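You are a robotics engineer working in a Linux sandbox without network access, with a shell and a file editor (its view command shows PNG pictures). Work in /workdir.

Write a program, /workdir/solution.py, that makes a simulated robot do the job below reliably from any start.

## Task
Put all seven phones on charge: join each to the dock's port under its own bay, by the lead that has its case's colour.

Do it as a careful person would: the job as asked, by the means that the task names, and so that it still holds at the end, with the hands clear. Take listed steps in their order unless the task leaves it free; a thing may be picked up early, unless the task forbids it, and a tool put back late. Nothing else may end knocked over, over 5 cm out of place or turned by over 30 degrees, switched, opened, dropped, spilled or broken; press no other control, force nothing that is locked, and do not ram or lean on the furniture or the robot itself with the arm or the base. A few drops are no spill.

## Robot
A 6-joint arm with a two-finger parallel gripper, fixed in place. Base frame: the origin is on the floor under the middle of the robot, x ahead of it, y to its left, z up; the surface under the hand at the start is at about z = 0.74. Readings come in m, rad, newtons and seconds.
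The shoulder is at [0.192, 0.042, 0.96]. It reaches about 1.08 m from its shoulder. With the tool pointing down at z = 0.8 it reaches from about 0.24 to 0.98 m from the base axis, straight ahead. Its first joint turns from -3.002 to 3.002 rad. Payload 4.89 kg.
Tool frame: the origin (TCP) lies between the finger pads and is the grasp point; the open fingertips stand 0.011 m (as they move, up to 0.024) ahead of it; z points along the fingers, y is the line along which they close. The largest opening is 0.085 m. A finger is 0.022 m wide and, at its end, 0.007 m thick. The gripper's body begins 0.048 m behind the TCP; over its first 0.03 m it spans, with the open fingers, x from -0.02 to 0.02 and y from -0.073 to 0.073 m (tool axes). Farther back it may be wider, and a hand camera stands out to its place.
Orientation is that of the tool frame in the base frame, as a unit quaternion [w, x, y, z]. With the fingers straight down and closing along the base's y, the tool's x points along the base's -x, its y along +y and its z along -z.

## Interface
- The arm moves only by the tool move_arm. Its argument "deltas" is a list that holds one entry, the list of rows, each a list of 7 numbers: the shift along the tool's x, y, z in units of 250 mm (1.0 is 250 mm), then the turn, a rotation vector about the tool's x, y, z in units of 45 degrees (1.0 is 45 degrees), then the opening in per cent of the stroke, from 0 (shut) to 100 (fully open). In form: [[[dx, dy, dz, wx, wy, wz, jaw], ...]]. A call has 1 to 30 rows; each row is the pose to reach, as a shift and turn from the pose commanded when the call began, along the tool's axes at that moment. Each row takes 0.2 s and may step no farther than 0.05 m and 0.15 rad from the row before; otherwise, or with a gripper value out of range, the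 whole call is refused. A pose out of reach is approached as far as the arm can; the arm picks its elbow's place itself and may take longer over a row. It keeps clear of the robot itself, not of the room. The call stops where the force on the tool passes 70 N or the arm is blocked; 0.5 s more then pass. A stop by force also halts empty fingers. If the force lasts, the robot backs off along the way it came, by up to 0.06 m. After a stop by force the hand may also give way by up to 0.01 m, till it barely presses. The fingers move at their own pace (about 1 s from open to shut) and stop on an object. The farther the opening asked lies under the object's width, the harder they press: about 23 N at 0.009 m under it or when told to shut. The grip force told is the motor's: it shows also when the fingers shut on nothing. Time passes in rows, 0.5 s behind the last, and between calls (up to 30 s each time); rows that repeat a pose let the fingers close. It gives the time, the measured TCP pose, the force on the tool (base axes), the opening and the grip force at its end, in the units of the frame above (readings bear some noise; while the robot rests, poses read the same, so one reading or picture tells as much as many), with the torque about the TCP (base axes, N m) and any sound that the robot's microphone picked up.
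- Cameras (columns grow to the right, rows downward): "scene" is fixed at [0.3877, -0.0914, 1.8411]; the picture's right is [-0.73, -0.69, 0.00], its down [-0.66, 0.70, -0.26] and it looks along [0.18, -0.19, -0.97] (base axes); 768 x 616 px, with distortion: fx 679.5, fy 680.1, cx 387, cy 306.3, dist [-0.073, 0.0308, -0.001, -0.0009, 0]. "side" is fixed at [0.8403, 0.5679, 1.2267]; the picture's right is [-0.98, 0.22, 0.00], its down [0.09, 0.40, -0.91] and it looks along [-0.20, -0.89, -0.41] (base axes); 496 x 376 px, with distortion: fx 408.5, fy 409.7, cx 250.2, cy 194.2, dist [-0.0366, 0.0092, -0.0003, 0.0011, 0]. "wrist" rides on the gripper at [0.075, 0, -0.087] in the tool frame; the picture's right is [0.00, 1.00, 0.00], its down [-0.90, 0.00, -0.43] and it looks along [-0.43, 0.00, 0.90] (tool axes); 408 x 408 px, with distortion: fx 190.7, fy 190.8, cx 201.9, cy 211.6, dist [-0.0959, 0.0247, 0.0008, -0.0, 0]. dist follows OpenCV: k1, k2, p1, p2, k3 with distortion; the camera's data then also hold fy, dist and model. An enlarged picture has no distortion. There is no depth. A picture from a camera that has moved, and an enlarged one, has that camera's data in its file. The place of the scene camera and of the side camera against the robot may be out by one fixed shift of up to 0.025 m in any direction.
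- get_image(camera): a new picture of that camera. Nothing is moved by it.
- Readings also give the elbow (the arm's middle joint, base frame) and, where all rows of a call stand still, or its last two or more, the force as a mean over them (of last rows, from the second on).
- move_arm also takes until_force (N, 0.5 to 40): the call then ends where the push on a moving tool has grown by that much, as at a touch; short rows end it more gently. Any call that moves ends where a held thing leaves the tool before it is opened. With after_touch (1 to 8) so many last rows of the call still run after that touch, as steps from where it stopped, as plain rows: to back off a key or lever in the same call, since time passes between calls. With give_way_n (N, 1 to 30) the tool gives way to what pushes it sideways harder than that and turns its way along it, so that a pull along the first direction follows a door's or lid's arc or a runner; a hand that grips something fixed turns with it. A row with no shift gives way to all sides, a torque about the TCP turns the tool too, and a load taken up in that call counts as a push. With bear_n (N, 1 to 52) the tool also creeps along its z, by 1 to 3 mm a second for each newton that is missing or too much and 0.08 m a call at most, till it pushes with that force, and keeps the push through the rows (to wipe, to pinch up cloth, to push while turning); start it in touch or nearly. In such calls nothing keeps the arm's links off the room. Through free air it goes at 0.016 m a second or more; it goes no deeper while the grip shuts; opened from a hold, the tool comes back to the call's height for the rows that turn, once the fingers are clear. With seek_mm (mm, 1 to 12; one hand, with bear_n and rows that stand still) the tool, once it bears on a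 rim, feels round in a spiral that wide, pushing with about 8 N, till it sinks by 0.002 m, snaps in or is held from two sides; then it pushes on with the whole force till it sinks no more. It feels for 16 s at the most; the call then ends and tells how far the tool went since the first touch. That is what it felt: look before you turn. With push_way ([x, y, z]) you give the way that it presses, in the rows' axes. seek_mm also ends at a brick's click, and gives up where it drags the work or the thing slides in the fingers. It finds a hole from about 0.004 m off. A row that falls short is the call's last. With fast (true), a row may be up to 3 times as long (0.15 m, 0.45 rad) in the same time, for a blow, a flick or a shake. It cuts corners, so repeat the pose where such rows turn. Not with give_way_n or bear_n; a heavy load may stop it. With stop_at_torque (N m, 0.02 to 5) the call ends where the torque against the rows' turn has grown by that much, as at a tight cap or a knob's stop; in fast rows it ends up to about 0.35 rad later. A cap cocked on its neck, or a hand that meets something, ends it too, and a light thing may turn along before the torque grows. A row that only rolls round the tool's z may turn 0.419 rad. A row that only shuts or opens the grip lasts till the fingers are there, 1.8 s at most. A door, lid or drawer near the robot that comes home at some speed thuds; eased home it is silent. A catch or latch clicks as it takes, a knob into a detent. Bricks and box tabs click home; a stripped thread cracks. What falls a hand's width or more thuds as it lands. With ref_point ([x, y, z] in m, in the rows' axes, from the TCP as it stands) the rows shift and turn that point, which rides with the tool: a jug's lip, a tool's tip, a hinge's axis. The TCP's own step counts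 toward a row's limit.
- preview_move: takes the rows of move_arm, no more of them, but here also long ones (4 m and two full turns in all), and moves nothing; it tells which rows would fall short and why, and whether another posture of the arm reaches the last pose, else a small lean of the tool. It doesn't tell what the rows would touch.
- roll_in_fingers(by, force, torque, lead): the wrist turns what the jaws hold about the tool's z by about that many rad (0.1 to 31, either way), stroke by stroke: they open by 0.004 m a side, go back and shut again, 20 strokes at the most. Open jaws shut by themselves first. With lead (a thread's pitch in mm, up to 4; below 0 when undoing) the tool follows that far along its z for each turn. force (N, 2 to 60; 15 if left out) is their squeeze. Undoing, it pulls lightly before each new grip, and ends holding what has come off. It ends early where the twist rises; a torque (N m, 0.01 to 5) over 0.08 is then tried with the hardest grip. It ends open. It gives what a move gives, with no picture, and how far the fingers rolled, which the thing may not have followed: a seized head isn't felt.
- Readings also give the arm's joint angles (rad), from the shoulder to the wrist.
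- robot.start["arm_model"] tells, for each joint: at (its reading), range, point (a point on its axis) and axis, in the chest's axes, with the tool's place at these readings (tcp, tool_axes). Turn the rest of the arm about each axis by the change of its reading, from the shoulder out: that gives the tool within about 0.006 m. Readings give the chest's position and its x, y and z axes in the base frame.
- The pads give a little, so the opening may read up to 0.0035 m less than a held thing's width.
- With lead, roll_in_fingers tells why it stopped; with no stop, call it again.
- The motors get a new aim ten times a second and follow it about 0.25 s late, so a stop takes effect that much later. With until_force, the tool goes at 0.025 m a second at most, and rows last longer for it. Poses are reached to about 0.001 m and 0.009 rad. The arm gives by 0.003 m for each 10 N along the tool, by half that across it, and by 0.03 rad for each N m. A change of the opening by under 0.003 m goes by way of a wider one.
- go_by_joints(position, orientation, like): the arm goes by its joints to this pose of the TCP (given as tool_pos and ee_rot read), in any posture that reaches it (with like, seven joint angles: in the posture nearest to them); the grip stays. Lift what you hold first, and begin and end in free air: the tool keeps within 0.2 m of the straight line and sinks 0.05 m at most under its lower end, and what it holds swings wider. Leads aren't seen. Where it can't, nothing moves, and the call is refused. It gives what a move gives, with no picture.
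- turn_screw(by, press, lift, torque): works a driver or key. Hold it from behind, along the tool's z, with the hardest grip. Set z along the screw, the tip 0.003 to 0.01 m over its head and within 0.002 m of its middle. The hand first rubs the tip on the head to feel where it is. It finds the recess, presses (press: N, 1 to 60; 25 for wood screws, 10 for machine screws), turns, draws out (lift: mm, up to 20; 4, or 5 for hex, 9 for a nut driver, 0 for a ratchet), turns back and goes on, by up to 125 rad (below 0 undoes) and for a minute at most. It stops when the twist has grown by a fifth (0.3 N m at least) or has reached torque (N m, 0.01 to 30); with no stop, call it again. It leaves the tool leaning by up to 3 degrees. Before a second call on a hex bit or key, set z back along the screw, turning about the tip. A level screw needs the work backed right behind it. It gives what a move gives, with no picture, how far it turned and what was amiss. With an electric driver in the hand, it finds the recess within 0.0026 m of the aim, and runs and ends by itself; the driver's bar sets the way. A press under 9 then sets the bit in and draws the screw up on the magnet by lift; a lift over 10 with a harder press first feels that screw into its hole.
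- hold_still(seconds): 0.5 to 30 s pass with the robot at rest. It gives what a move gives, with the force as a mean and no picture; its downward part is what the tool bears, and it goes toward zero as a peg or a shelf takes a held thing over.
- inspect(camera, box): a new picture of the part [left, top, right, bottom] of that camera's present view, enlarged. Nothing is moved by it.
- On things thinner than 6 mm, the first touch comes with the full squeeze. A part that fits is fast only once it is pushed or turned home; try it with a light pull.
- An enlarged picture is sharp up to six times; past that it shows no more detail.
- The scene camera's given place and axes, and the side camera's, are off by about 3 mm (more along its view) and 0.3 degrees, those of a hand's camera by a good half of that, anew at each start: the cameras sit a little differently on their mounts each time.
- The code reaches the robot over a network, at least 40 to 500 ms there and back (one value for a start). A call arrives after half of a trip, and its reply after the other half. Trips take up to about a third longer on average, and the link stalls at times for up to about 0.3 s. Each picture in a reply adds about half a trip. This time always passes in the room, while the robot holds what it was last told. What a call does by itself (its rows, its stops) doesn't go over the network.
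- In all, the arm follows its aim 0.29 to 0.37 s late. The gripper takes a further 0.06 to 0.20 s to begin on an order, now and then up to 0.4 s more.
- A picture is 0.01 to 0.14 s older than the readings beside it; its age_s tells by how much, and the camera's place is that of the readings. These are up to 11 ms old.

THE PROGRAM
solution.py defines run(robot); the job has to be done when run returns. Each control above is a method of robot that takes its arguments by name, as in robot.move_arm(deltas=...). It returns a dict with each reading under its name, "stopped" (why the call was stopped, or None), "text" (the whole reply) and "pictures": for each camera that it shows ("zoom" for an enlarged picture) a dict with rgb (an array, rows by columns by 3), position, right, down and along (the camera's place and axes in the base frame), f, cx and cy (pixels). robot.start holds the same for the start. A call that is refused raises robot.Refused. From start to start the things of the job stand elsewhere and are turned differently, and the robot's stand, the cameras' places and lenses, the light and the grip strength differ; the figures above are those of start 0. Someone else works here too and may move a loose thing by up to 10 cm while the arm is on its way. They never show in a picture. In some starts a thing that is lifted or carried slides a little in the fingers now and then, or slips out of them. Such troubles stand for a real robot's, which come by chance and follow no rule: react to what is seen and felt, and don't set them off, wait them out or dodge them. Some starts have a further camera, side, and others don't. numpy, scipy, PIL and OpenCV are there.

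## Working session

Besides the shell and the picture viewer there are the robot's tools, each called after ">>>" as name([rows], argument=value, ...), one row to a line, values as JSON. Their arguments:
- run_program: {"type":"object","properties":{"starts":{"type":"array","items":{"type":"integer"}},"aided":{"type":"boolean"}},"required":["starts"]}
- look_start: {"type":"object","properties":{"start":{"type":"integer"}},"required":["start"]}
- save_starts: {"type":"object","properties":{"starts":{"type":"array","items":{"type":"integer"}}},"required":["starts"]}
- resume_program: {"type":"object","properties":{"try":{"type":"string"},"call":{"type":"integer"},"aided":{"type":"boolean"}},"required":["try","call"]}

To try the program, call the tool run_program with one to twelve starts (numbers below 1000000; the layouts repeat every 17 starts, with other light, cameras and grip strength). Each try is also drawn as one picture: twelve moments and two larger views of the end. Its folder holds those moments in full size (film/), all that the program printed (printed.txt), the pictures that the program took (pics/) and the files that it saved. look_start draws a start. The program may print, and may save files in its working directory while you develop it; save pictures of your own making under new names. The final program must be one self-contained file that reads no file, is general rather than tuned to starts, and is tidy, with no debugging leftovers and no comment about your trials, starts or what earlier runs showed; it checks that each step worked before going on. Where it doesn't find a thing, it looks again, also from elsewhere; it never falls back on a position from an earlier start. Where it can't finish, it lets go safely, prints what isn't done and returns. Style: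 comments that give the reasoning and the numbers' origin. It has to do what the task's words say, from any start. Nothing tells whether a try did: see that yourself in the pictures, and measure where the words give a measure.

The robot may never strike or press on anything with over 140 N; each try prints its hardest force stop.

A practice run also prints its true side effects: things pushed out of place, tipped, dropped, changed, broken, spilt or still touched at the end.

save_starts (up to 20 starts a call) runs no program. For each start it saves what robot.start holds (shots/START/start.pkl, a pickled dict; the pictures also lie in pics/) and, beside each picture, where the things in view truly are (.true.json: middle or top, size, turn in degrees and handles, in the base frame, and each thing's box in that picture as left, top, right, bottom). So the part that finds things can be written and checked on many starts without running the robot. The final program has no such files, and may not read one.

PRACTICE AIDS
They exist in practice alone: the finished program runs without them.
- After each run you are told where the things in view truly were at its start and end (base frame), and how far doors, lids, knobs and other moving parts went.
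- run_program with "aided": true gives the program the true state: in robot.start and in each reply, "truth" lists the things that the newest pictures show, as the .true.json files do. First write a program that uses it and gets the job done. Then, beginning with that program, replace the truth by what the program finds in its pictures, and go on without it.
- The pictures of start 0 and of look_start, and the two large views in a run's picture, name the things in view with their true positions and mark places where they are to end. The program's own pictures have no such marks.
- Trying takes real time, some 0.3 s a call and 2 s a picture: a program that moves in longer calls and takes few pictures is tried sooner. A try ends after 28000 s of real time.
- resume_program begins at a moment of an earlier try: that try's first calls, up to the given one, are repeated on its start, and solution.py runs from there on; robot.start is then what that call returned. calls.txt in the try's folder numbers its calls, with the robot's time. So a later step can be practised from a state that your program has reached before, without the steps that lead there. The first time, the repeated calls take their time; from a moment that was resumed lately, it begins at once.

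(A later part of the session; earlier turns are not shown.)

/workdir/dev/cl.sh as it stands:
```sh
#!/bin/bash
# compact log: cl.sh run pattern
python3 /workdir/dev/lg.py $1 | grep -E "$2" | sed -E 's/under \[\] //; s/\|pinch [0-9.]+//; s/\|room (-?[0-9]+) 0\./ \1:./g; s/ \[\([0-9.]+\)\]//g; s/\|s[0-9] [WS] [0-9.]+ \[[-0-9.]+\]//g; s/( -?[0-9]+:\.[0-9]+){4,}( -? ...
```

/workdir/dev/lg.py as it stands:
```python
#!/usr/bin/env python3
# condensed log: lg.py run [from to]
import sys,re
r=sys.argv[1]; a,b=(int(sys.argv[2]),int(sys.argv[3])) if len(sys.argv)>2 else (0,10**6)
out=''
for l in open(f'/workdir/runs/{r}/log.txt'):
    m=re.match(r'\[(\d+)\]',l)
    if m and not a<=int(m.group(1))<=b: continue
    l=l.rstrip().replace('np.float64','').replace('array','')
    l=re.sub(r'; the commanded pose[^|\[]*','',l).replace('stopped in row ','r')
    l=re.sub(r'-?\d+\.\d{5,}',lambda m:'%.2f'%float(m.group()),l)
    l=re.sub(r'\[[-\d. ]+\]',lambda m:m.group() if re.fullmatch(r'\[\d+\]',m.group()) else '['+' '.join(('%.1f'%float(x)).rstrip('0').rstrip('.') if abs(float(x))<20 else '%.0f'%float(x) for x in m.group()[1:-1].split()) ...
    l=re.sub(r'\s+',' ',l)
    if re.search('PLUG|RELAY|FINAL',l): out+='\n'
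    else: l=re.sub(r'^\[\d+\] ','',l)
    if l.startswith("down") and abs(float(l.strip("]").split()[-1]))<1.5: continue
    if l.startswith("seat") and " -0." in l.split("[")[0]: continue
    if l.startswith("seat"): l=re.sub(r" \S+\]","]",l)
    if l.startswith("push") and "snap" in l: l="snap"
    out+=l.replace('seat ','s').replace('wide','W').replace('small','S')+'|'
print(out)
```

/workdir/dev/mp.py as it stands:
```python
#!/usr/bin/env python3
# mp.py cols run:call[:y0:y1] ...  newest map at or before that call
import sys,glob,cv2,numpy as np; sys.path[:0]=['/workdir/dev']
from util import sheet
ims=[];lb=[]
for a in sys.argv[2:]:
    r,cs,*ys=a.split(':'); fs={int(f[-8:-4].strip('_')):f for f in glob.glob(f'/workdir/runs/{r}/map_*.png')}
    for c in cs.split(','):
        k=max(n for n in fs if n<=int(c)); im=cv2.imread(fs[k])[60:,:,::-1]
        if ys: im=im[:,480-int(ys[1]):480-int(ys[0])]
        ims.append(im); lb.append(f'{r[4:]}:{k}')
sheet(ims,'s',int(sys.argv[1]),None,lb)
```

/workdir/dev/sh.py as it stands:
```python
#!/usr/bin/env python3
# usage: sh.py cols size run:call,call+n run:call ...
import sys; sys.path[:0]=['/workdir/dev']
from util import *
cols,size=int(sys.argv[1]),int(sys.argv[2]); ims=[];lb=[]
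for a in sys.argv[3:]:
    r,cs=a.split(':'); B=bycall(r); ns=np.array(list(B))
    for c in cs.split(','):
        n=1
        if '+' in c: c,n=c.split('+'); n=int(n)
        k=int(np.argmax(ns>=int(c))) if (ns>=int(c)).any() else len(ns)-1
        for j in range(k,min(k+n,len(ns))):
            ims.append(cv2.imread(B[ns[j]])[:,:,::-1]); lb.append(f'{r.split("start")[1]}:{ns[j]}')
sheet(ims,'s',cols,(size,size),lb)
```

>>> run_program(starts=[0,1,3,4,6,7,9,11,12,15])

```text
start 0: the program ran to its end; ended at 2050 s after 778 calls; force stops 0; side effects: none; picture: runs/021_start0/film.png
truly, at the start (base frame, m): green charging lead middle [0.671, -0.1, 0.742]; green wide plug middle [0.675, -0.203, 0.744], turned -166.0 degrees; green small plug middle [0.717, -0.192, 0.743], turned -166.0 degrees; orange charging lead middle [0.709, 0.063, 0.743]; orange wide plug middle [0.736, -0.037, 0.744], turned -152.0 degrees; orange small plug middle [0.776, -0.017, 0.743], turned -152.0 degrees; purple charging lead middle [0.73, -0.04, 0.742]; purple wide plug middle [0.79, -0.125, 0.744], turned -132.0 degrees; purple small plug middle [0.82, -0.092, 0.743], turned -132.0 degrees; white charging lead middle [0.467, -0.225, 0.743]; white wide plug middle [0.498, -0.324, 0.744], turned -150.0 degrees; white small plug middle [0.536, -0.302, 0.743], turned -150.0 degrees; red charging lead middle [0.502, -0.169, 0.743]; red wide plug middle [0.587, -0.228, 0.744], turned -113.0 degrees; red small plug middle [0.604, -0.188, 0.743], turned -113.0 degrees; blue charging lead middle [0.331, -0.397, 0.744]
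truly, at the end (base frame, m): green charging lead middle [0.771, -0.059, 0.764]; green wide plug middle [0.827, -0.142, 0.764], turned -135.0 degrees; green small plug middle [0.847, -0.12, 0.799], turned -135.0 degrees; orange charging lead middle [0.183, -0.541, 0.746]; orange wide plug middle [0.241, -0.676, 0.744], turned 19.0 degrees; orange small plug middle [0.165, -0.566, 0.751], turned -160.0 degrees; purple charging lead middle [0.646, -0.184, 0.765]; purple wide plug middle [0.702, -0.267, 0.764], turned -135.0 degrees; purple small plug middle [0.722, -0.245, 0.799], turned -135.0 degrees; white charging lead middle [0.585, -0.246, 0.764]; white wide plug middle [0.64, -0.329, 0.764], turned -135.0 degrees; white small plug middle [0.66, -0.307, 0.799], turned -135.0 degrees; red charging lead middle [0.522, -0.306, 0.773]; red wide plug middle [0.578, -0.391, 0.764], turned -135.0 degrees; red small plug middle [0.598, -0.369, 0.799], turned -135.0 degrees; blue charging lead middle [0.46, -0.371, 0.763]
Not done: phone 2 from the left isn't connected
2632 120 {'calls': 778}

start 1: the program ran to its end; ended at 984 s after 411 calls; force stops 0; side effects: none; picture: runs/021_start1/film.png
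truly, at the start (base frame, m): green charging lead middle [0.498, -0.152, 0.742]; green wide plug middle [0.556, -0.237, 0.744], turned -133.0 degrees; green small plug middle [0.586, -0.205, 0.743], turned -133.0 degrees; orange charging lead middle [0.595, -0.017, 0.743]; orange wide plug middle [0.685, -0.068, 0.744], turned -107.0 degrees; orange small plug middle [0.699, -0.025, 0.743], turned -107.0 degrees; purple charging lead middle [0.593, -0.06, 0.743]; purple wide plug middle [0.615, -0.16, 0.744], turned -154.0 degrees; purple small plug middle [0.655, -0.142, 0.743], turned -154.0 degrees; white charging lead middle [0.338, -0.298, 0.742]; white wide plug middle [0.41, -0.373, 0.744], turned -124.0 degrees; white small plug middle [0.434, -0.336, 0.743], turned -124.0 degrees; red charging lead middle [0.434, -0.259, 0.742]; red wide plug middle [0.505, -0.334, 0.744], turned -124.0 degrees; red small plug middle [0.529, -0.298, 0.743], turned -124.0 degrees; blue charging lead middle [0.207, -0.428, 0.742]
truly, at the end (base frame, m): green charging lead middle [0.665, -0.095, 0.764]; green wide plug middle [0.721, -0.178, 0.764], turned -135.0 degrees; green small plug middle [0.741, -0.155, 0.799], turned -135.0 degrees; orange charging lead middle [0.602, -0.157, 0.765]; orange wide plug middle [0.659, -0.24, 0.764], turned -135.0 degrees; orange small plug middle [0.679, -0.218, 0.799], turned -135.0 degrees; purple charging lead middle [0.541, -0.218, 0.765]; purple wide plug middle [0.597, -0.302, 0.764], turned -135.0 degrees; purple small plug middle [0.617, -0.28, 0.799], turned -135.0 degrees; white charging lead middle [0.478, -0.282, 0.764]; white wide plug middle [0.534, -0.365, 0.764], turned -135.0 degrees; white small plug middle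 [0.554, -0.342, 0.799], turned -135.0 degrees; red charging lead middle [0.416, -0.344, 0.763]; red wide plug middle [0.472, -0.427, 0.763], turned -135.0 degrees; red small plug middle [0.492, -0.404, 0.799], turned -135.0 degrees; blue charging lead middle [0.354, -0.405, 0.764]
All seven phones are connected.
1319 72 {'calls': 411}

start 3: the program ran to its end; ended at 1362 s after 794 calls; force stops 0; side effects: none; picture: runs/021_start3/film.png
truly, at the start (base frame, m): green charging lead middle [0.487, -0.12, 0.742]; green wide plug middle [0.535, -0.215, 0.744], turned -144.0 degrees; green small plug middle [0.558, -0.187, 0.743], turned -147.0 degrees; orange charging lead middle [0.693, -0.014, 0.742]; orange wide plug middle [0.748, -0.101, 0.744], turned -136.0 degrees; orange small plug middle [0.779, -0.07, 0.743], turned -136.0 degrees; purple charging lead middle [0.577, -0.128, 0.742]; purple wide plug middle [0.628, -0.218, 0.744], turned -139.0 degrees; purple small plug middle [0.661, -0.189, 0.743], turned -139.0 degrees; white charging lead middle [0.366, -0.266, 0.742]; white wide plug middle [0.408, -0.361, 0.744], turned -144.0 degrees; white small plug middle [0.443, -0.334, 0.743], turned -144.0 degrees; red charging lead middle [0.458, -0.196, 0.742]; red wide plug middle [0.496, -0.29, 0.744], turned -148.0 degrees; red small plug middle [0.516, -0.279, 0.743], turned -154.0 degrees; blue charging lead middle [0.198, -0.514, 0.742]
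truly, at the end (base frame, m): green charging lead middle [0.665, -0.095, 0.764]; green wide plug middle [0.721, -0.178, 0.764], turned -135.0 degrees; green small plug middle [0.741, -0.155, 0.799], turned -135.0 degrees; orange charging lead middle [0.077, -0.573, 0.746]; orange wide plug middle [0.128, -0.646, 0.744], turned -111.0 degrees; orange small plug middle [0.169, -0.623, 0.743], turned -145.0 degrees; purple charging lead middle [0.541, -0.218, 0.764]; purple wide plug middle [0.597, -0.302, 0.764], turned -135.0 degrees; purple small plug middle [0.617, -0.279, 0.799], turned -135.0 degrees; white charging lead middle [0.479, -0.281, 0.764]; white wide plug middle [0.535, -0.364, 0.764], turned -135.0 degrees; white small plug middle [0.555, -0.342, 0.799], turned -135.0 degrees; red charging lead middle [0.416, -0.344, 0.764]; red wide plug middle [0.472, -0.426, 0.764], turned -135.0 degrees; red small plug middle [0.492, -0.404, 0.799], turned -135.0 degrees; blue charging lead middle [0.354, -0.405, 0.765]
Not done: phone 2 from the left isn't connected
1726 112 {'calls': 794}

start 4: the program ran to its end; ended at 2075 s after 785 calls; force stops 0; side effects: none; picture: runs/021_start4/film.png
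truly, at the start (base frame, m): green charging lead middle [0.619, -0.219, 0.742]; green wide plug middle [0.675, -0.308, 0.744], turned -139.0 degrees; green small plug middle [0.704, -0.276, 0.743], turned -135.0 degrees; orange charging lead middle [0.731, -0.108, 0.742]; orange wide plug middle [0.821, -0.159, 0.744], turned -107.0 degrees; orange small plug middle [0.834, -0.116, 0.743], turned -107.0 degrees; purple charging lead middle [0.647, -0.204, 0.744]; purple wide plug middle [0.755, -0.242, 0.744], turned -103.0 degrees; purple small plug middle [0.739, -0.177, 0.743], turned -95.0 degrees; white charging lead middle [0.46, -0.338, 0.742]; white wide plug middle [0.533, -0.411, 0.744], turned -123.0 degrees; white small plug middle [0.557, -0.374, 0.743], turned -123.0 degrees; red charging lead middle [0.512, -0.231, 0.742]; red wide plug middle [0.591, -0.298, 0.744], turned -118.0 degrees; red small plug middle [0.611, -0.259, 0.743], turned -118.0 degrees; blue charging lead middle [0.338, -0.557, 0.742]
truly, at the end (base frame, m): green charging lead middle [0.74, -0.088, 0.745]; green wide plug middle [0.774, -0.173, 0.748], turned -118.0 degrees; green small plug middle [0.858, -0.117, 0.743], turned -118.0 degrees; orange charging lead middle [0.708, -0.192, 0.762]; orange wide plug middle [0.765, -0.275, 0.764], turned -135.0 degrees; orange small plug middle [0.785, -0.252, 0.799], turned -136.0 degrees; purple charging lead middle [0.65, -0.252, 0.765]; purple wide plug middle [0.703, -0.337, 0.764], turned -135.0 degrees; purple small plug middle [0.723, -0.315, 0.799], turned -135.0 degrees; white charging lead middle [0.585, -0.317, 0.764]; white wide plug middle [0.641, -0.399, 0.764], turned -135.0 degrees; white small plug middle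 [0.661, -0.377, 0.799], turned -135.0 degrees; red charging lead middle [0.523, -0.378, 0.763]; red wide plug middle [0.578, -0.462, 0.764], turned -135.0 degrees; red small plug middle [0.598, -0.439, 0.799], turned -135.0 degrees; blue charging lead middle [0.461, -0.44, 0.764]
Not done: phone 1 from the left isn't connected
2752 129 {'calls': 785}

start 6: the program ran to its end; ended at 2077 s after 799 calls; force stops 0; side effects: none; picture: runs/021_start6/film.png
truly, at the start (base frame, m): green charging lead middle [0.652, -0.14, 0.742]; green wide plug middle [0.68, -0.242, 0.744], turned -153.0 degrees; green small plug middle [0.716, -0.216, 0.743], turned -154.0 degrees; orange charging lead middle [0.731, -0.001, 0.742]; orange wide plug middle [0.809, -0.069, 0.744], turned -119.0 degrees; orange small plug middle [0.83, -0.03, 0.743], turned -119.0 degrees; purple charging lead middle [0.667, -0.06, 0.742]; purple wide plug middle [0.715, -0.147, 0.744], turned -138.0 degrees; purple small plug middle [0.746, -0.129, 0.743], turned -138.0 degrees; white charging lead middle [0.501, -0.212, 0.743]; white wide plug middle [0.543, -0.307, 0.745], turned -145.0 degrees; white small plug middle [0.578, -0.28, 0.743], turned -143.0 degrees; red charging lead middle [0.541, -0.301, 0.743]; red wide plug middle [0.615, -0.374, 0.744], turned -124.0 degrees; red small plug middle [0.637, -0.336, 0.743], turned -125.0 degrees; blue charging lead middle [0.299, -0.459, 0.742]
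truly, at the end (base frame, m): green charging lead middle [0.806, -0.095, 0.764]; green wide plug middle [0.862, -0.178, 0.764], turned -135.0 degrees; green small plug middle [0.882, -0.156, 0.799], turned -135.0 degrees; orange charging lead middle [0.262, -0.526, 0.761]; orange wide plug middle [0.284, -0.596, 0.745], turned -144.0 degrees; orange small plug middle [0.328, -0.543, 0.746], turned 120.0 degrees; purple charging lead middle [0.682, -0.219, 0.765]; purple wide plug middle [0.738, -0.302, 0.764], turned -135.0 degrees; purple small plug middle [0.758, -0.28, 0.799], turned -135.0 degrees; white charging lead middle [0.617, -0.285, 0.764]; white wide plug middle [0.676, -0.364, 0.764], turned -135.0 degrees; white small plug middle [0.696, -0.342, 0.799], turned -135.0 degrees; red charging lead middle [0.557, -0.344, 0.765]; red wide plug middle [0.613, -0.426, 0.764], turned -135.0 degrees; red small plug middle [0.633, -0.404, 0.799], turned -135.0 degrees; blue charging lead middle [0.496, -0.405, 0.764]
Not done: phone 2 from the left isn't connected
2569 180 {'calls': 799}

start 7: the program ran to its end; ended at 1048 s after 380 calls; force stops 0; side effects: none; picture: runs/021_start7/film.png
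truly, at the start (base frame, m): green charging lead middle [0.689, -0.186, 0.742]; green wide plug middle [0.749, -0.27, 0.744], turned -132.0 degrees; green small plug middle [0.779, -0.237, 0.743], turned -132.0 degrees; orange charging lead middle [0.821, -0.058, 0.743]; orange wide plug middle [0.911, -0.11, 0.744], turned -107.0 degrees; orange small plug middle [0.923, -0.067, 0.743], turned -110.0 degrees; purple charging lead middle [0.774, -0.048, 0.744]; purple wide plug middle [0.785, -0.15, 0.744], turned -161.0 degrees; purple small plug middle [0.826, -0.138, 0.744], turned -161.0 degrees; white charging lead middle [0.574, -0.336, 0.742]; white wide plug middle [0.622, -0.429, 0.744], turned -139.0 degrees; white small plug middle [0.655, -0.399, 0.743], turned -139.0 degrees; red charging lead middle [0.571, -0.233, 0.742]; red wide plug middle [0.624, -0.322, 0.744], turned -137.0 degrees; red small plug middle [0.656, -0.291, 0.743], turned -137.0 degrees; blue charging lead middle [0.424, -0.489, 0.742]
truly, at the end (base frame, m): green charging lead middle [0.842, -0.13, 0.764]; green wide plug middle [0.898, -0.213, 0.764], turned -135.0 degrees; green small plug middle [0.918, -0.19, 0.799], turned -135.0 degrees; orange charging lead middle [0.779, -0.192, 0.765]; orange wide plug middle [0.836, -0.275, 0.764], turned -135.0 degrees; orange small plug middle [0.856, -0.253, 0.799], turned -135.0 degrees; purple charging lead middle [0.718, -0.253, 0.764]; purple wide plug middle [0.773, -0.337, 0.764], turned -135.0 degrees; purple small plug middle [0.793, -0.315, 0.799], turned -135.0 degrees; white charging lead middle [0.655, -0.317, 0.765]; white wide plug middle [0.711, -0.399, 0.765], turned -135.0 degrees; white small plug middle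 [0.732, -0.377, 0.799], turned -135.0 degrees; red charging lead middle [0.592, -0.379, 0.765]; red wide plug middle [0.649, -0.462, 0.764], turned -135.0 degrees; red small plug middle [0.669, -0.439, 0.799], turned -135.0 degrees; blue charging lead middle [0.531, -0.44, 0.765]
All seven phones are connected.
1331 68 {'calls': 380}

start 9: the program ran to its end; ended at 965 s after 408 calls; force stops 0; side effects: none; picture: runs/021_start9/film.png
truly, at the start (base frame, m): green charging lead middle [0.336, -0.389, 0.742]; green wide plug middle [0.41, -0.46, 0.744], turned -121.0 degrees; green small plug middle [0.433, -0.422, 0.743], turned -121.0 degrees; orange charging lead middle [0.696, -0.267, 0.742]; orange wide plug middle [0.717, -0.369, 0.744], turned -156.0 degrees; orange small plug middle [0.757, -0.351, 0.743], turned -156.0 degrees; purple charging lead middle [0.475, -0.369, 0.742]; purple wide plug middle [0.54, -0.449, 0.744], turned -128.0 degrees; purple small plug middle [0.567, -0.414, 0.743], turned -128.0 degrees; white charging lead middle [0.285, -0.491, 0.743]; white wide plug middle [0.305, -0.593, 0.744], turned -156.0 degrees; white small plug middle [0.344, -0.574, 0.743], turned -157.0 degrees; red charging lead middle [0.282, -0.46, 0.744]; red wide plug middle [0.362, -0.526, 0.744], turned -116.0 degrees; red small plug middle [0.382, -0.487, 0.743], turned -121.0 degrees; blue charging lead middle [0.09, -0.781, 0.742]
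truly, at the end (base frame, m): green charging lead middle [0.56, -0.342, 0.764]; green wide plug middle [0.615, -0.425, 0.764], turned -135.0 degrees; green small plug middle [0.635, -0.403, 0.799], turned -135.0 degrees; orange charging lead middle [0.498, -0.403, 0.764]; orange wide plug middle [0.553, -0.487, 0.764], turned -135.0 degrees; orange small plug middle [0.573, -0.465, 0.799], turned -135.0 degrees; purple charging lead middle [0.435, -0.466, 0.764]; purple wide plug middle [0.491, -0.55, 0.764], turned -135.0 degrees; purple small plug middle [0.511, -0.527, 0.799], turned -135.0 degrees; white charging lead middle [0.373, -0.528, 0.764]; white wide plug middle [0.428, -0.612, 0.764], turned -135.0 degrees; white small plug middle [0.449, -0.589, 0.799], turned -135.0 degrees; red charging lead middle [0.309, -0.592, 0.764]; red wide plug middle [0.366, -0.674, 0.764], turned -135.0 degrees; red small plug middle [0.386, -0.652, 0.799], turned -135.0 degrees; blue charging lead middle [0.249, -0.652, 0.765]
All seven phones are connected.
1308 72 {'calls': 408}

start 11: the program ran to its end; ended at 2375 s after 829 calls; force stops 0; side effects: none; picture: runs/021_start11/film.png
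truly, at the start (base frame, m): green charging lead middle [0.591, -0.196, 0.742]; green wide plug middle [0.647, -0.279, 0.744], turned -127.0 degrees; green small plug middle [0.684, -0.248, 0.743], turned -133.0 degrees; orange charging lead middle [0.674, -0.077, 0.742]; orange wide plug middle [0.768, -0.12, 0.744], turned -105.0 degrees; orange small plug middle [0.777, -0.077, 0.743], turned -103.0 degrees; purple charging lead middle [0.595, -0.088, 0.743]; purple wide plug middle [0.672, -0.158, 0.744], turned -123.0 degrees; purple small plug middle [0.685, -0.13, 0.744], turned -128.0 degrees; white charging lead middle [0.439, -0.318, 0.743]; white wide plug middle [0.506, -0.395, 0.744], turned -127.0 degrees; white small plug middle [0.534, -0.361, 0.743], turned -127.0 degrees; red charging lead middle [0.52, -0.175, 0.743]; red wide plug middle [0.55, -0.275, 0.744], turned -154.0 degrees; red small plug middle [0.586, -0.253, 0.744], turned -150.0 degrees; blue charging lead middle [0.251, -0.401, 0.742]
truly, at the end (base frame, m): green charging lead middle [0.737, -0.094, 0.763]; green wide plug middle [0.792, -0.178, 0.764], turned -135.0 degrees; green small plug middle [0.812, -0.155, 0.799], turned -135.0 degrees; orange charging lead middle [0.622, -0.156, 0.75]; orange wide plug middle [0.729, -0.24, 0.764], turned -134.0 degrees; orange small plug middle [0.679, -0.13, 0.747], turned -134.0 degrees; purple charging lead middle [0.61, -0.22, 0.765]; purple wide plug middle [0.667, -0.302, 0.764], turned -134.0 degrees; purple small plug middle [0.687, -0.28, 0.799], turned -135.0 degrees; white charging lead middle [0.549, -0.282, 0.764]; white wide plug middle [0.605, -0.364, 0.764], turned -135.0 degrees; white small plug middle [0.625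, -0.342, 0.799], turned -135.0 degrees; red charging lead middle [0.486, -0.344, 0.764]; red wide plug middle [0.543, -0.427, 0.764], turned -135.0 degrees; red small plug middle [0.563, -0.405, 0.799], turned -135.0 degrees; blue charging lead middle [0.424, -0.406, 0.765]
Not done: phone 2 from the left isn't connected
3098 137 {'calls': 829}

start 12: the program ran to its end; ended at 1814 s after 684 calls; force stops 0; side effects: none; picture: runs/021_start12/film.png
truly, at the start (base frame, m): green charging lead middle [0.484, -0.24, 0.742]; green wide plug middle [0.552, -0.318, 0.744], turned -126.0 degrees; green small plug middle [0.578, -0.282, 0.743], turned -126.0 degrees; orange charging lead middle [0.613, -0.135, 0.742]; orange wide plug middle [0.699, -0.192, 0.744], turned -111.0 degrees; orange small plug middle [0.715, -0.151, 0.743], turned -111.0 degrees; purple charging lead middle [0.605, -0.242, 0.742]; purple wide plug middle [0.686, -0.307, 0.744], turned -117.0 degrees; purple small plug middle [0.705, -0.268, 0.743], turned -117.0 degrees; white charging lead middle [0.351, -0.422, 0.742]; white wide plug middle [0.445, -0.464, 0.744], turned -102.0 degrees; white small plug middle [0.454, -0.421, 0.743], turned -102.0 degrees; red charging lead middle [0.444, -0.342, 0.742]; red wide plug middle [0.521, -0.412, 0.744], turned -120.0 degrees; red small plug middle [0.542, -0.373, 0.743], turned -120.0 degrees; blue charging lead middle [0.249, -0.568, 0.742]
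truly, at the end (base frame, m): green charging lead middle [0.7, -0.201, 0.764]; green wide plug middle [0.756, -0.284, 0.764], turned -135.0 degrees; green small plug middle [0.776, -0.261, 0.799], turned -135.0 degrees; orange charging lead middle [0.634, -0.265, 0.773]; orange wide plug middle [0.694, -0.346, 0.764], turned -135.0 degrees; orange small plug middle [0.714, -0.324, 0.799], turned -135.0 degrees; purple charging lead middle [0.578, -0.324, 0.767]; purple wide plug middle [0.632, -0.408, 0.764], turned -135.0 degrees; purple small plug middle [0.652, -0.386, 0.799], turned -135.0 degrees; white charging lead middle [0.514, -0.388, 0.764]; white wide plug middle [0.57, -0.47, 0.764], turned -135.0 degrees; white small plug middle [0.59, -0.448, 0.799], turned -135.0 degrees; red charging lead middle [0.451, -0.45, 0.764]; red wide plug middle [0.507, -0.533, 0.764], turned -135.0 degrees; red small plug middle [0.528, -0.51, 0.799], turned -135.0 degrees; blue charging lead middle [0.39, -0.511, 0.765]
All seven phones are connected.
2472 108 {'calls': 684}

start 15: the program ran to its end; ended at 1424 s after 462 calls; force stops 0; side effects: none; picture: runs/021_start15/film.png
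truly, at the start (base frame, m): green charging lead middle [0.677, -0.175, 0.742]; green wide plug middle [0.682, -0.278, 0.744], turned -164.0 degrees; green small plug middle [0.725, -0.266, 0.743], turned -164.0 degrees; orange charging lead middle [0.812, -0.098, 0.742]; orange wide plug middle [0.863, -0.187, 0.744], turned -138.0 degrees; orange small plug middle [0.896, -0.158, 0.743], turned -138.0 degrees; purple charging lead middle [0.716, -0.113, 0.742]; purple wide plug middle [0.753, -0.21, 0.744], turned -147.0 degrees; purple small plug middle [0.79, -0.186, 0.743], turned -147.0 degrees; white charging lead middle [0.505, -0.355, 0.742]; white wide plug middle [0.566, -0.438, 0.744], turned -131.0 degrees; white small plug middle [0.595, -0.405, 0.743], turned -131.0 degrees; red charging lead middle [0.562, -0.25, 0.742]; red wide plug middle [0.6, -0.346, 0.744], turned -146.0 degrees; red small plug middle [0.636, -0.322, 0.743], turned -146.0 degrees; blue charging lead middle [0.41, -0.493, 0.742]
truly, at the end (base frame, m): green charging lead middle [0.809, -0.163, 0.768]; green wide plug middle [0.863, -0.248, 0.764], turned -135.0 degrees; green small plug middle [0.883, -0.226, 0.799], turned -135.0 degrees; orange charging lead middle [0.744, -0.227, 0.765]; orange wide plug middle [0.8, -0.31, 0.764], turned -135.0 degrees; orange small plug middle [0.82, -0.288, 0.799], turned -135.0 degrees; purple charging lead middle [0.683, -0.289, 0.765]; purple wide plug middle [0.738, -0.373, 0.764], turned -135.0 degrees; purple small plug middle [0.758, -0.35, 0.799], turned -135.0 degrees; white charging lead middle [0.62, -0.352, 0.764]; white wide plug middle [0.676, -0.435, 0.764], turned -135.0 degrees; white small plug middle [0.696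, -0.412, 0.799], turned -135.0 degrees; red charging lead middle [0.557, -0.414, 0.764]; red wide plug middle [0.614, -0.497, 0.764], turned -135.0 degrees; red small plug middle [0.634, -0.475, 0.799], turned -135.0 degrees; blue charging lead middle [0.496, -0.475, 0.765]
All seven phones are connected.
1669 79 {'calls': 462}
```

```bash
cd /workdir; for r in 0 3 4 6 11 12 15 1 7 9; do echo -n "== $r: "; grep DROP runs/021_start$r/log.txt | sed -E 's/ +> DROP//; s/\.[0-9]*//g; s/ +/ /g' | tr '\n' ' '; echo; done; for r in 0 3 4 6 11; do echo == $r; b=1; [ $r = 4 ] && b=0; dev/cl.sh 021_start$r "RELAY $b|PLUG $b" 175 | sed -E 's/RELAY . for /R/; s/ from//; s/ (True|False)//; s/cable (-?[0-9]+) [0-9.-]+ \[[^]]*\]/c\1/' | head -9; done
```

```text
== 0: [132] [-169 370 197] [166] [-100 -346 252] [326] [-203 -127 148] 
== 3: [32] [-98 329 252] [216] [-282 -436 204] 
== 4: [62] [-47 223 254] [192] [-271 -20 106] [212] [ -65 -581 254] 
== 6: [32] [-261 252 150] [65] [-267 252 197] [85] [-218 114 165] 
== 11: [47] [-82 -70 251 ] [244] [-46 136 313 ] [303] [-220 -40 120 ] 
== 12: [33] [-46 369 254] [51] [-147 163 228] [234] [-205 123 191] 
== 15: [62] [-132 116 245] [364] [-198 -548 151] [397] [ -40 -294 45] 
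== 1: [33] [-60 370 255] [63] [-158 -440 157] [120] [-100 285 253] 
== 7: [73] [-91 224 219] [153] [-117 -550 192] [212] [-195 -418 100] 
== 9: [188] [-169 -28 220] [294] [-46 370 255] [317] [-231 -218 100] 
== 0
[26] R0 [-302 316] to 370 385|c0|laid [-89 -33 0] [-90 36 -3] 385 [-35 37] v0|
[87] R1 [-253 366] to 136 385|c0|laid [-90 -27 6] [-91 33 -4] 385 [-32 36] v0|
[101] PLUG 1 W [-90 109]|plug 0.92 [-90 109] 4 -4:.0|grip 0.0159 5|snap|
[112] PLUG 1 S [-60 187]|plug 0.92 [-53 195] 5 -6:.0|grip 0.0125 5|snap|
[643] R1 [-12 -588] to 154 405|c0|down [0.1 -0.5 -22]|
[657] R1 [-5.5 -576] to 154 405|c-12|down [-0.4 0.4 -23]|
[671] R1 [-16.6 -600] to 154 405|c6|down [0 -0 -19.8]|
[685] R1 [-22 -611] to 154 405|c24|down [-0.2 -0.4 -17.7]|
[699] R1 [-14.8 -555] to 154 405|c-39|down [0.1 -0.4 -22]|
== 3
[26] R0 [-213 328] to 370 385|c0|> DROP [-98 330 253]|
[65] R0 [-38 250] to -500 129|c-96|laid [-259 -23 -90] [-169 44 6] 373 [-33 82] v0|
[132] R1 [-325 -426] to 136 373|c-15|> out of reach | | [0.2 0.3 0.6] ["out of reach, approached as far as the arm can: row 2 (row 2:
[166] R1 [-319 -417] to 136 381|c-27|> out of reach | | [-0.4 0.5 0.4] ["out of reach, approached as far as the arm can: row 3 (row 3:
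[208] R1 [-307 -415] to 136 377|c-39|> DROP [-282 -436 205]|EXAMINE 1 -0.03 165 190|EXAMINE 1 -0.3 165 190|EXAMINE 1 -0.14 377 188|
[290] R1 [-317 -413] to 136 377|c45|> out of reach | | [0.4 0.3 0.7] ["out of reach, approached as far as the arm can: row 2 (row 2:
[380] R1 [-314 -350] to 136 377|c-60|> out of reach | | [0.3 -0.3 -0.1] ["out of reach, approached as far as the arm can: row 4 (row 
[451] R1 [-304 -417] to 136 373|c60|laid [-142 -15 23] [-201 77 30] 389 [-63 82] v0|
[470] R2 [-307 89] to -500 389|c0|laid [-109 -23 -136] [-148 -41 22] 405 [-54 47] v0|
== 4
[55] R0 [-217 83] to 224 381|c0|> DROP [-48 224 254]|EXAMINE 0 -0.03 41 190|EXAMINE 0 -0.3 37 190|EXAMINE 0 -0.14 37 190|BRUSH [-25 2
[80] R0 [-34 190] to 224 49|c-170|down [0.5 0.6 -10]|EXAMINE 0 -0.03 41 190|EXAMINE 0 -0.3 37 190|EXAMINE 0 -0.14 37 190|BRUSH [-25 
[462] R0 [-59 213] to 242 109|c-137|laid [-229 20 -84] [-165 50 -2] 369 [11 112] v0|
[475] R0 [-318 331] to 242 369|c0|down [0 0.6 2.8]|laid [-148 -32 33] [-101 54 15] 381 [-67 60] v18|
[488] PLUG 0 W [-148 210]|plug 0.92 [-148 209] 27 0:.07 -11:.148 5:.027|fetch 0.0157|plug 0.87 [-108 221] 14 -4:.0|grip 0.0148 5|push [-0.6 0.6 -0.3] [0.8 0.6 -0.7] 0.0082|
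[510] PLUG 0 W [-108 221]|plug 0.92 [-109 216] 9 -4:.0|grip 0.0146 5|push [-0.6 0.6 -0.1] [-1.3 0.4 -0.6] 0.0146|push [1.3 1.8 10.2] [-8.2 -0.1 0.1] 0.0081|
[525] PLUG 0 W [-109 216]|plug 0.92 [-109 212] 6 -4:.0|grip 0.0148 5|push [-0 0.3 -1.1] [-2 -0.6 -0.6] 0.0143|push [1.6 -1.9 -3.7] [-8.2 0.1 0.3] 0.008|
[548] R0 [-228 282] to 242 377|c0|laid [-139 -42 36] [-100 35 14] 377 [-82 38] v18|
[560] R0 [-262 226] to 242 377|c0|laid [-136 -41 33] [-97 36 13] 381 [-82 40] v18|
== 6
[26] R0 [-292 245] to -500 381|c0|> DROP [-262 253 150]|
[59] R0 [-327 233] to -640 381|c0|down [-0.2 -1.9 2]|> DROP [-267 253 197]|> None | thud, thud | [-0.8 -0.3 -0.3] []|
[106] R0 [-44 272] to -640 301|c0|EXAMINE 1 -0.03 313 156|EXAMINE 1 -0.3 197 190|EXAMINE 1 -0.14 197 190|BRUSH [-29 307] 39|
[124] R0 [-55 267] to -640 301|c-12|EXAMINE 1 -0.03 313 156|EXAMINE 1 -0.3 193 190|EXAMINE 1 -0.14 193 190|BRUSH [-30 307] 43|
[142] R0 [-66 262] to -640 297|c-27|EXAMINE 1 -0.03 313 156|EXAMINE 1 -0.3 281 140|EXAMINE 1 -0.14 281 140|
[158] R0 [-58 284] to -640 281|c0|EXAMINE 1 -0.03 309 154|EXAMINE 1 -0.3 197 190|EXAMINE 1 -0.14 197 190|BRUSH [-29 307] 40|
[180] R0 [-80 259] to -640 297|c-39|EXAMINE 1 -0.03 309 154|EXAMINE 1 -0.3 197 190|EXAMINE 1 -0.14 197 190|BRUSH [-28 310] 39|
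[199] R0 [-92 265] to -640 297|c-54|laid [-203 13 -59] [-311 11 -142] 173 [4 61] v0|
[262] R1 [-329 -596] to 136 173|c-28|down [0.4 -0.1 -12.1]|EXAMINE 1 -0.03 169 190|EXAMINE 1 -0.3 173 190|EXAMINE 1 -0.14 373 186|
== 11
[40] R0 [-222 184] to -420 385|c0|> DROP [-82 -71 252]|
[134] R1 [-23 -93] to 136 45|c-162|EXAMINE 1 -0.03 65 190|EXAMINE 1 -0.3 65 190|EXAMINE 1 -0.14 65 190|BRUSH [-26 -150] -11|
[155] R1 [-36 -95] to 136 49|c-170|EXAMINE 1 -0.03 53 190|EXAMINE 1 -0.3 69 190|EXAMINE 1 -0.14 69 190|BRUSH [-24 -154] -20|
[176] R1 [-35 -98] to 136 49|c-170|EXAMINE 1 -0.03 45 190|EXAMINE 1 -0.3 69 190|EXAMINE 1 -0.14 69 190|BRUSH [-24 -154] -20|
[197] R1 [-21 -90] to 136 41|c-166|laid [-108 26 -167] [-12 75 42] 133 [24 83] v0|EXAMINE 1 -0.03 133 190|EXAMINE 1 -0.3 21 190|EXAMI
[218] R1 [-41 -28] to 136 157|c-95|EXAMINE 1 -0.03 165 190|EXAMINE 1 -0.3 169 190|EXAMINE 1 -0.14 169 190|BRUSH [-21 55] 37|
[236] R1 [-45 28] to 136 165|c-78|> DROP [-46 137 314]|> None | thud | [-0.1 0.1 -0.1] []|> None | thud | [0.2 -0.1 -0.1] []|
[485] R1 [-58 216] to 154 173|c-91|laid [-145 37 -19] [-225 9 -13] 321 [4 76] v0|EXAMINE 1 -0.03 321 190|EXAMINE 1 -0.3 321 190|EXAM
[507] R1 [-276 283] to 154 385|c0|laid [-96 -21 8] [-160 20 -88] 385 [-33 64] v0|
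```

```bash
cd /workdir; python3 dev/sh.py 4 300 021_start0:644+1 021_start4:81+1 021_start6:107+1,263+1 021_start11:135+1 021_start3:66+1,452+1 021_start4:489+1
```

```text
(no output)
```

View /workdir/v/s.png

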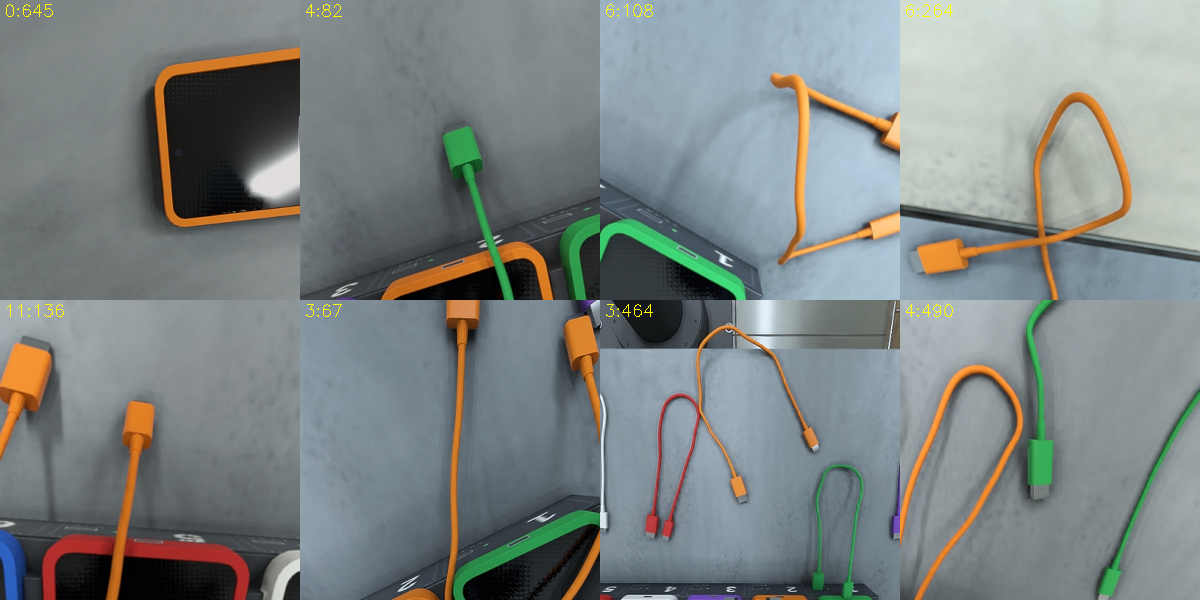

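```bash
cd /workdir; python3 dev/lg.py 021_start0 120 260 | sed -E 's/under \[\] //; s/\|room (-?[0-9]+) 0\./ \1:./g; s/ \[\([0-9.]+\)\]//g' | cut -c1-250; python3 dev/mp.py 3 021_start0:126,140,160:-100:400
```

```text
s1 W 0.92 [1.6]|s1 S 0.91 [1.8]|
[123] RELAY 3 for 2 from [-268 -74] to 370 377 False|cable -12 0.58 [-0.6 -0]|pinch 0.0031|> DROP [-170 371 197]|
[144] RELAY 4 for 2 from [-102 195] to -580 405 True|cable -12 0.22 [-3 -6]|pinch 0.0023|> None | pop | [0.8 -0.3 -2.8] []|laid [-202 47 -4] [-225 -16 18] 329 [-54 49] v0|
[159] RELAY 2 for 2 from [-219 -451] to 48 389 True|cable 0 0.82 [-1.8 0.6]|pinch 0.0033|> DROP [-101 -346 253]|EXAMINE 2 -0.03 137 190|EXAMINE 2 -0.3 385 192|EXAMINE 2 -0.14 385 192|
[180] RELAY 2 for 2 from [66 -369] to 48 385 True|cable 0 0.83 [-0 -0]|pinch 0.0031|laid [-93 -37 0] [-93 34 -1] 381 [-37 37] v0|
[194] PLUG 2 W [-93 11]|plug 0.92 [-93 11.2] 0 -4:.0|grip 0.0159 5|snap|s2 W 0.92 [1.2]|
[205] PLUG 2 S [-61 100]|plug 0.91 [-52 107] 5 -6:.0|grip 0.0124 5|snap|s2 W 0.92 [1.4]|s2 S 0.91 [1.8]|
[216] RELAY 3 for 3 from [-297 406] to -40 377 False|cable 0 0.64 [-1.8 0.6]|pinch 0.0029|laid [-95 -31 4] [-94 34 -0] 377 [-34 34] v0|
[230] PLUG 3 W [-95 -71]|plug 0.86 [-95 -71] 4 -4:.0|grip 0.0161 5|snap|s3 W 0.9 [1.6]|
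[241] PLUG 3 S [-61 12]|plug 0.89 [-48 21] 6 -6:.0|grip 0.0124 5|snap|s3 W 0.9 [1.6]|s3 S 0.88 [2]|
[252] RELAY 5 for 4 from [-242 -278] to -420 381 True|cable 0 0.83 [-1.8 -0]|pinch 0.003|
```

View /workdir/v/s.png

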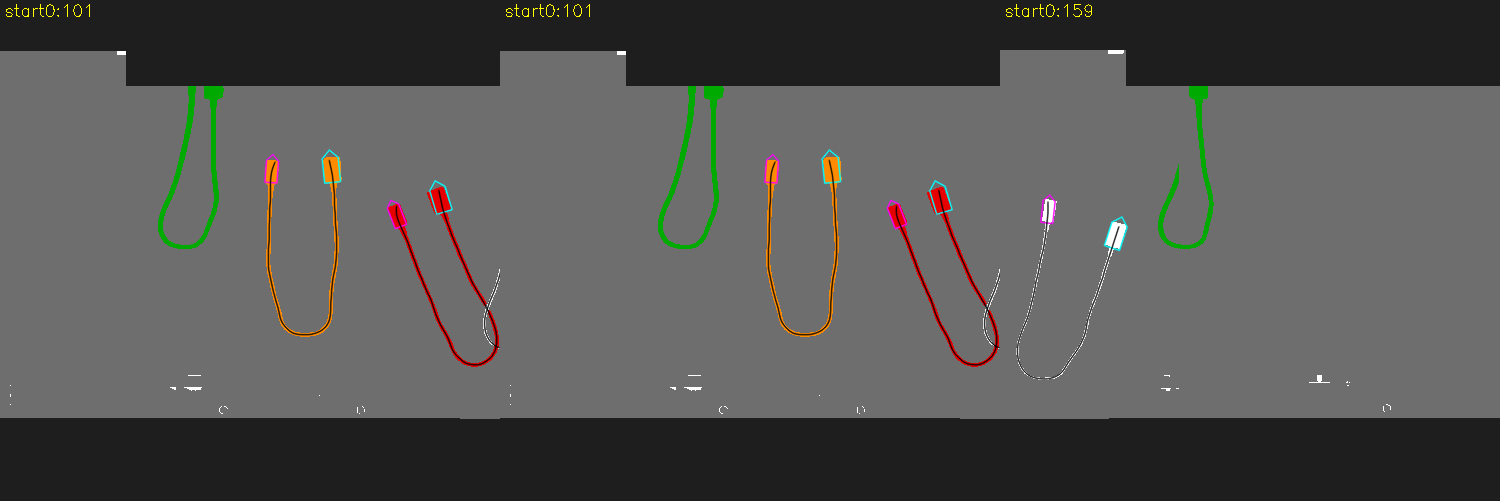

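```bash
cd /workdir; python3 dev/sh.py 4 300 021_start0:124+1,140+1,142+1,145+1; cp v/s.png v/a.png; python3 dev/mp.py 1 021_start0:144:-100:400; python3 - <<'EOF'
import cv2,numpy as np
a=cv2.imread('/workdir/v/a.png'); b=cv2.imread('/workdir/v/s.png'); b=cv2.resize(b,(300,300))
cv2.imwrite('/workdir/v/s.png',np.hstack([a[:300],b]))
EOF
```

```text
(no output)
```

View /workdir/v/s.png

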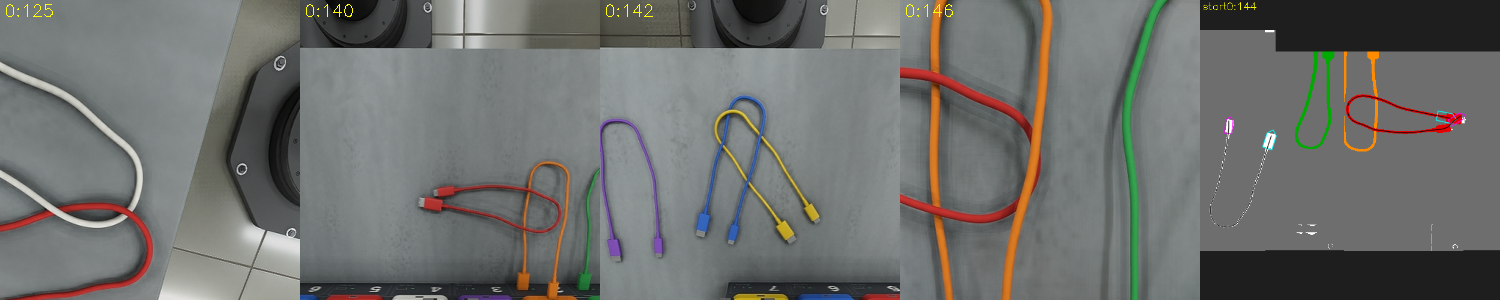

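```bash
cd /workdir; for d in runs/01[6-9]_* runs/020_*; do python3 dev/lg.py $(basename $d) | grep -E "thud|under \[[0-9]" | sed -E "s/^/$(basename $d) /; s/\|cable.*\|pinch [0-9.]+//" | cut -c1-150; done; echo; dev/cl.sh 017_start17 "RELAY [34]" 130; python3 dev/sh.py 2 450 021_start0:124+1,22+1
```

```text
017_start14 [289] RELAY 6 for 4 from [-199 -157] to -350 under [5] 385 False|laid [-101 -8 0] [-151 70 19] 381 [-42 73]|

[123] RELAY 4 for 2 from [-284 -42] to -560 381 False|cable 0 0.85 [0.6 0.6]|laid [-59 -37 0] [-56 38 1] 385 [-37 42]|
[175] RELAY 3 for 3 from [-270 -58] to -40 381 False|cable 0 0.74 [-0.6 -0.6]|laid [-95 -28 8] [-90 34 -2] 385 [-35 35]|
[221] RELAY 4 for 4 from [-221 -561] to -128 381 True|cable 0 0.82 [-0.6 -0.6]|laid [-90 -29 7] [-87 31 -2] 385 [-33 35]|Traceback (most recent call last):
  File "/workdir/dev/lg.py", line 6, in <module>
    for l in open(f'/workdir/runs/{r}/log.txt'):
             ~~~~^^^^^^^^^^^^^^^^^^^^^^^^^^^^^^
FileNotFoundError: [Errno 2] No such file or directory: '/workdir/runs/016_start17/log.txt'
```

View /workdir/v/s.png

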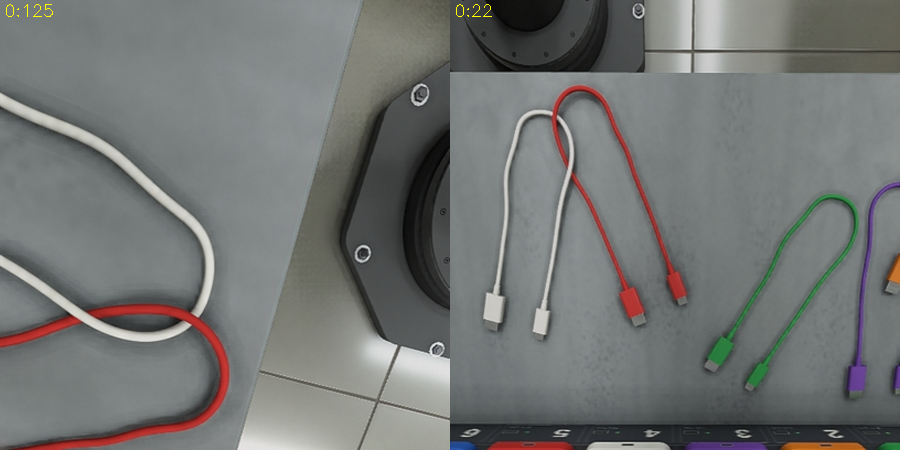

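```bash
cd /workdir; grep -m2 "out of reach" runs/021_start3/log.txt | cut -c1-420; for r in 4 11; do b=1; [ $r = 4 ] && b=0; dev/cl.sh 021_start$r "RELAY $b|PLUG $b" 190 | sed -E 's/RELAY . for /R/; s/ from//; s/ (True|False)//; s/cable (-?[0-9]+) [0-9.-]+ \[[^]]*\]/c\1/' | tail -n +10 | head -8; echo; done; python3 dev/sh.py 4 260 021_start4:497+1,511+2,526+1
```

```text
[136]     > out of reach |  | [0.2 0.3 0.6] ["out of reach, approached as far as the arm can: row 2 (row 2: the arm would meet the robot's body; short by 0.007 m and 0.0 rad)"]
[137]     > out of reach |  | [ 0.1 -0.5 -0.6] ["out of reach, approached as far as the arm can: row 1 (row 1: the arm would meet the robot's body; short by 0.014 m and 0.0 rad)"]
[572] PLUG 0 W [-136 201]|plug 0.89 [-137 201] 34 ... 15:.002|fetch 0.0143|plug 0.92 [-75 232] 21 -4:.0|grip 0.0154 5|push [0.3 -0.5 0.2] [-0.7 0.3 -1.6] 0.0144|push [1.1 2.1 -1.9] [-8.2 -0.
[596] PLUG 0 W [-75 232]|plug 0.92 [-75 230] 16 -4:.0|grip 0.0148 5|push [-0.3 -0.3 -1.3] [-2.6 -0.2 -0.7] 0.0143|push [2 5.4 -7.5] [-8 0.2 -1.3] 0.0081|
[611] PLUG 0 W [-75 230]|plug 0.92 [-76 228] 12 -4:.0|grip 0.0151 5|push [-0.3 -0.1 -1.2] [-2.1 0 -0.7] 0.0143|push [1.2 0.4 5.5] [-8.1 -0.1 -0.3] 0.0082|
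[634] R0 [-213 272] to 227 381|c0|laid [-143 -59 25] [-94 29 12] 377 [-89 32] v18|
[646] R0 [-261 215] to 227 377|c0|laid [-138 -55 30] [-97 35 16] 377 [-88 39] v18|
[658] R0 [-260 211] to 227 377|c0|laid [-137 -56 23] [-96 35 13] 381 [-87 39] v18|
[670] PLUG 0 W [-137 170]|plug 0.92 [-138 172] 25 ... -37:.18|
[680] R0 [-261 212] to 257 381|c0|laid [-142 -51 30] [-95 29 11] 377 [-86 31] v18|

[519] R1 [-262 156] to 154 385|c0|laid [-103 -31 0] [-160 20 -88] 381 [-39 64] v0|
[531] R1 [-264 157] to 154 381|c0|laid [-101 -25 9] [-164 21 -89] 385 [-38 67] v0|
[543] R1 [-264 157] to 154 385|c0|laid [-102 -34 0] [-157 16 -92] 381 [-42 63] v-13|
[555] R1 [-260 158] to 154 381|c0|laid [-102 -20 1] [-157 26 -93] 381 [-28 76] v-13|
[589] R1 [-260 170] to 154 381|c0|laid [-105 -21 0] [-155 33 -88] 381 [-27 80] v-13|
[601] R1 [-261 176] to 154 381|c0|laid [-101 -15 6] [-154 26 -89] 381 [-29 75] v-13|
[613] R1 [-259 170] to 154 381|c0|laid [-101 -16 3] [-158 30 -91] 385 [-28 78] v-13|
[625] R1 [-262 171] to 154 385|c0|laid [-103 -18 5] [-159 33 -91] 381 [-28 80] v-13|
```

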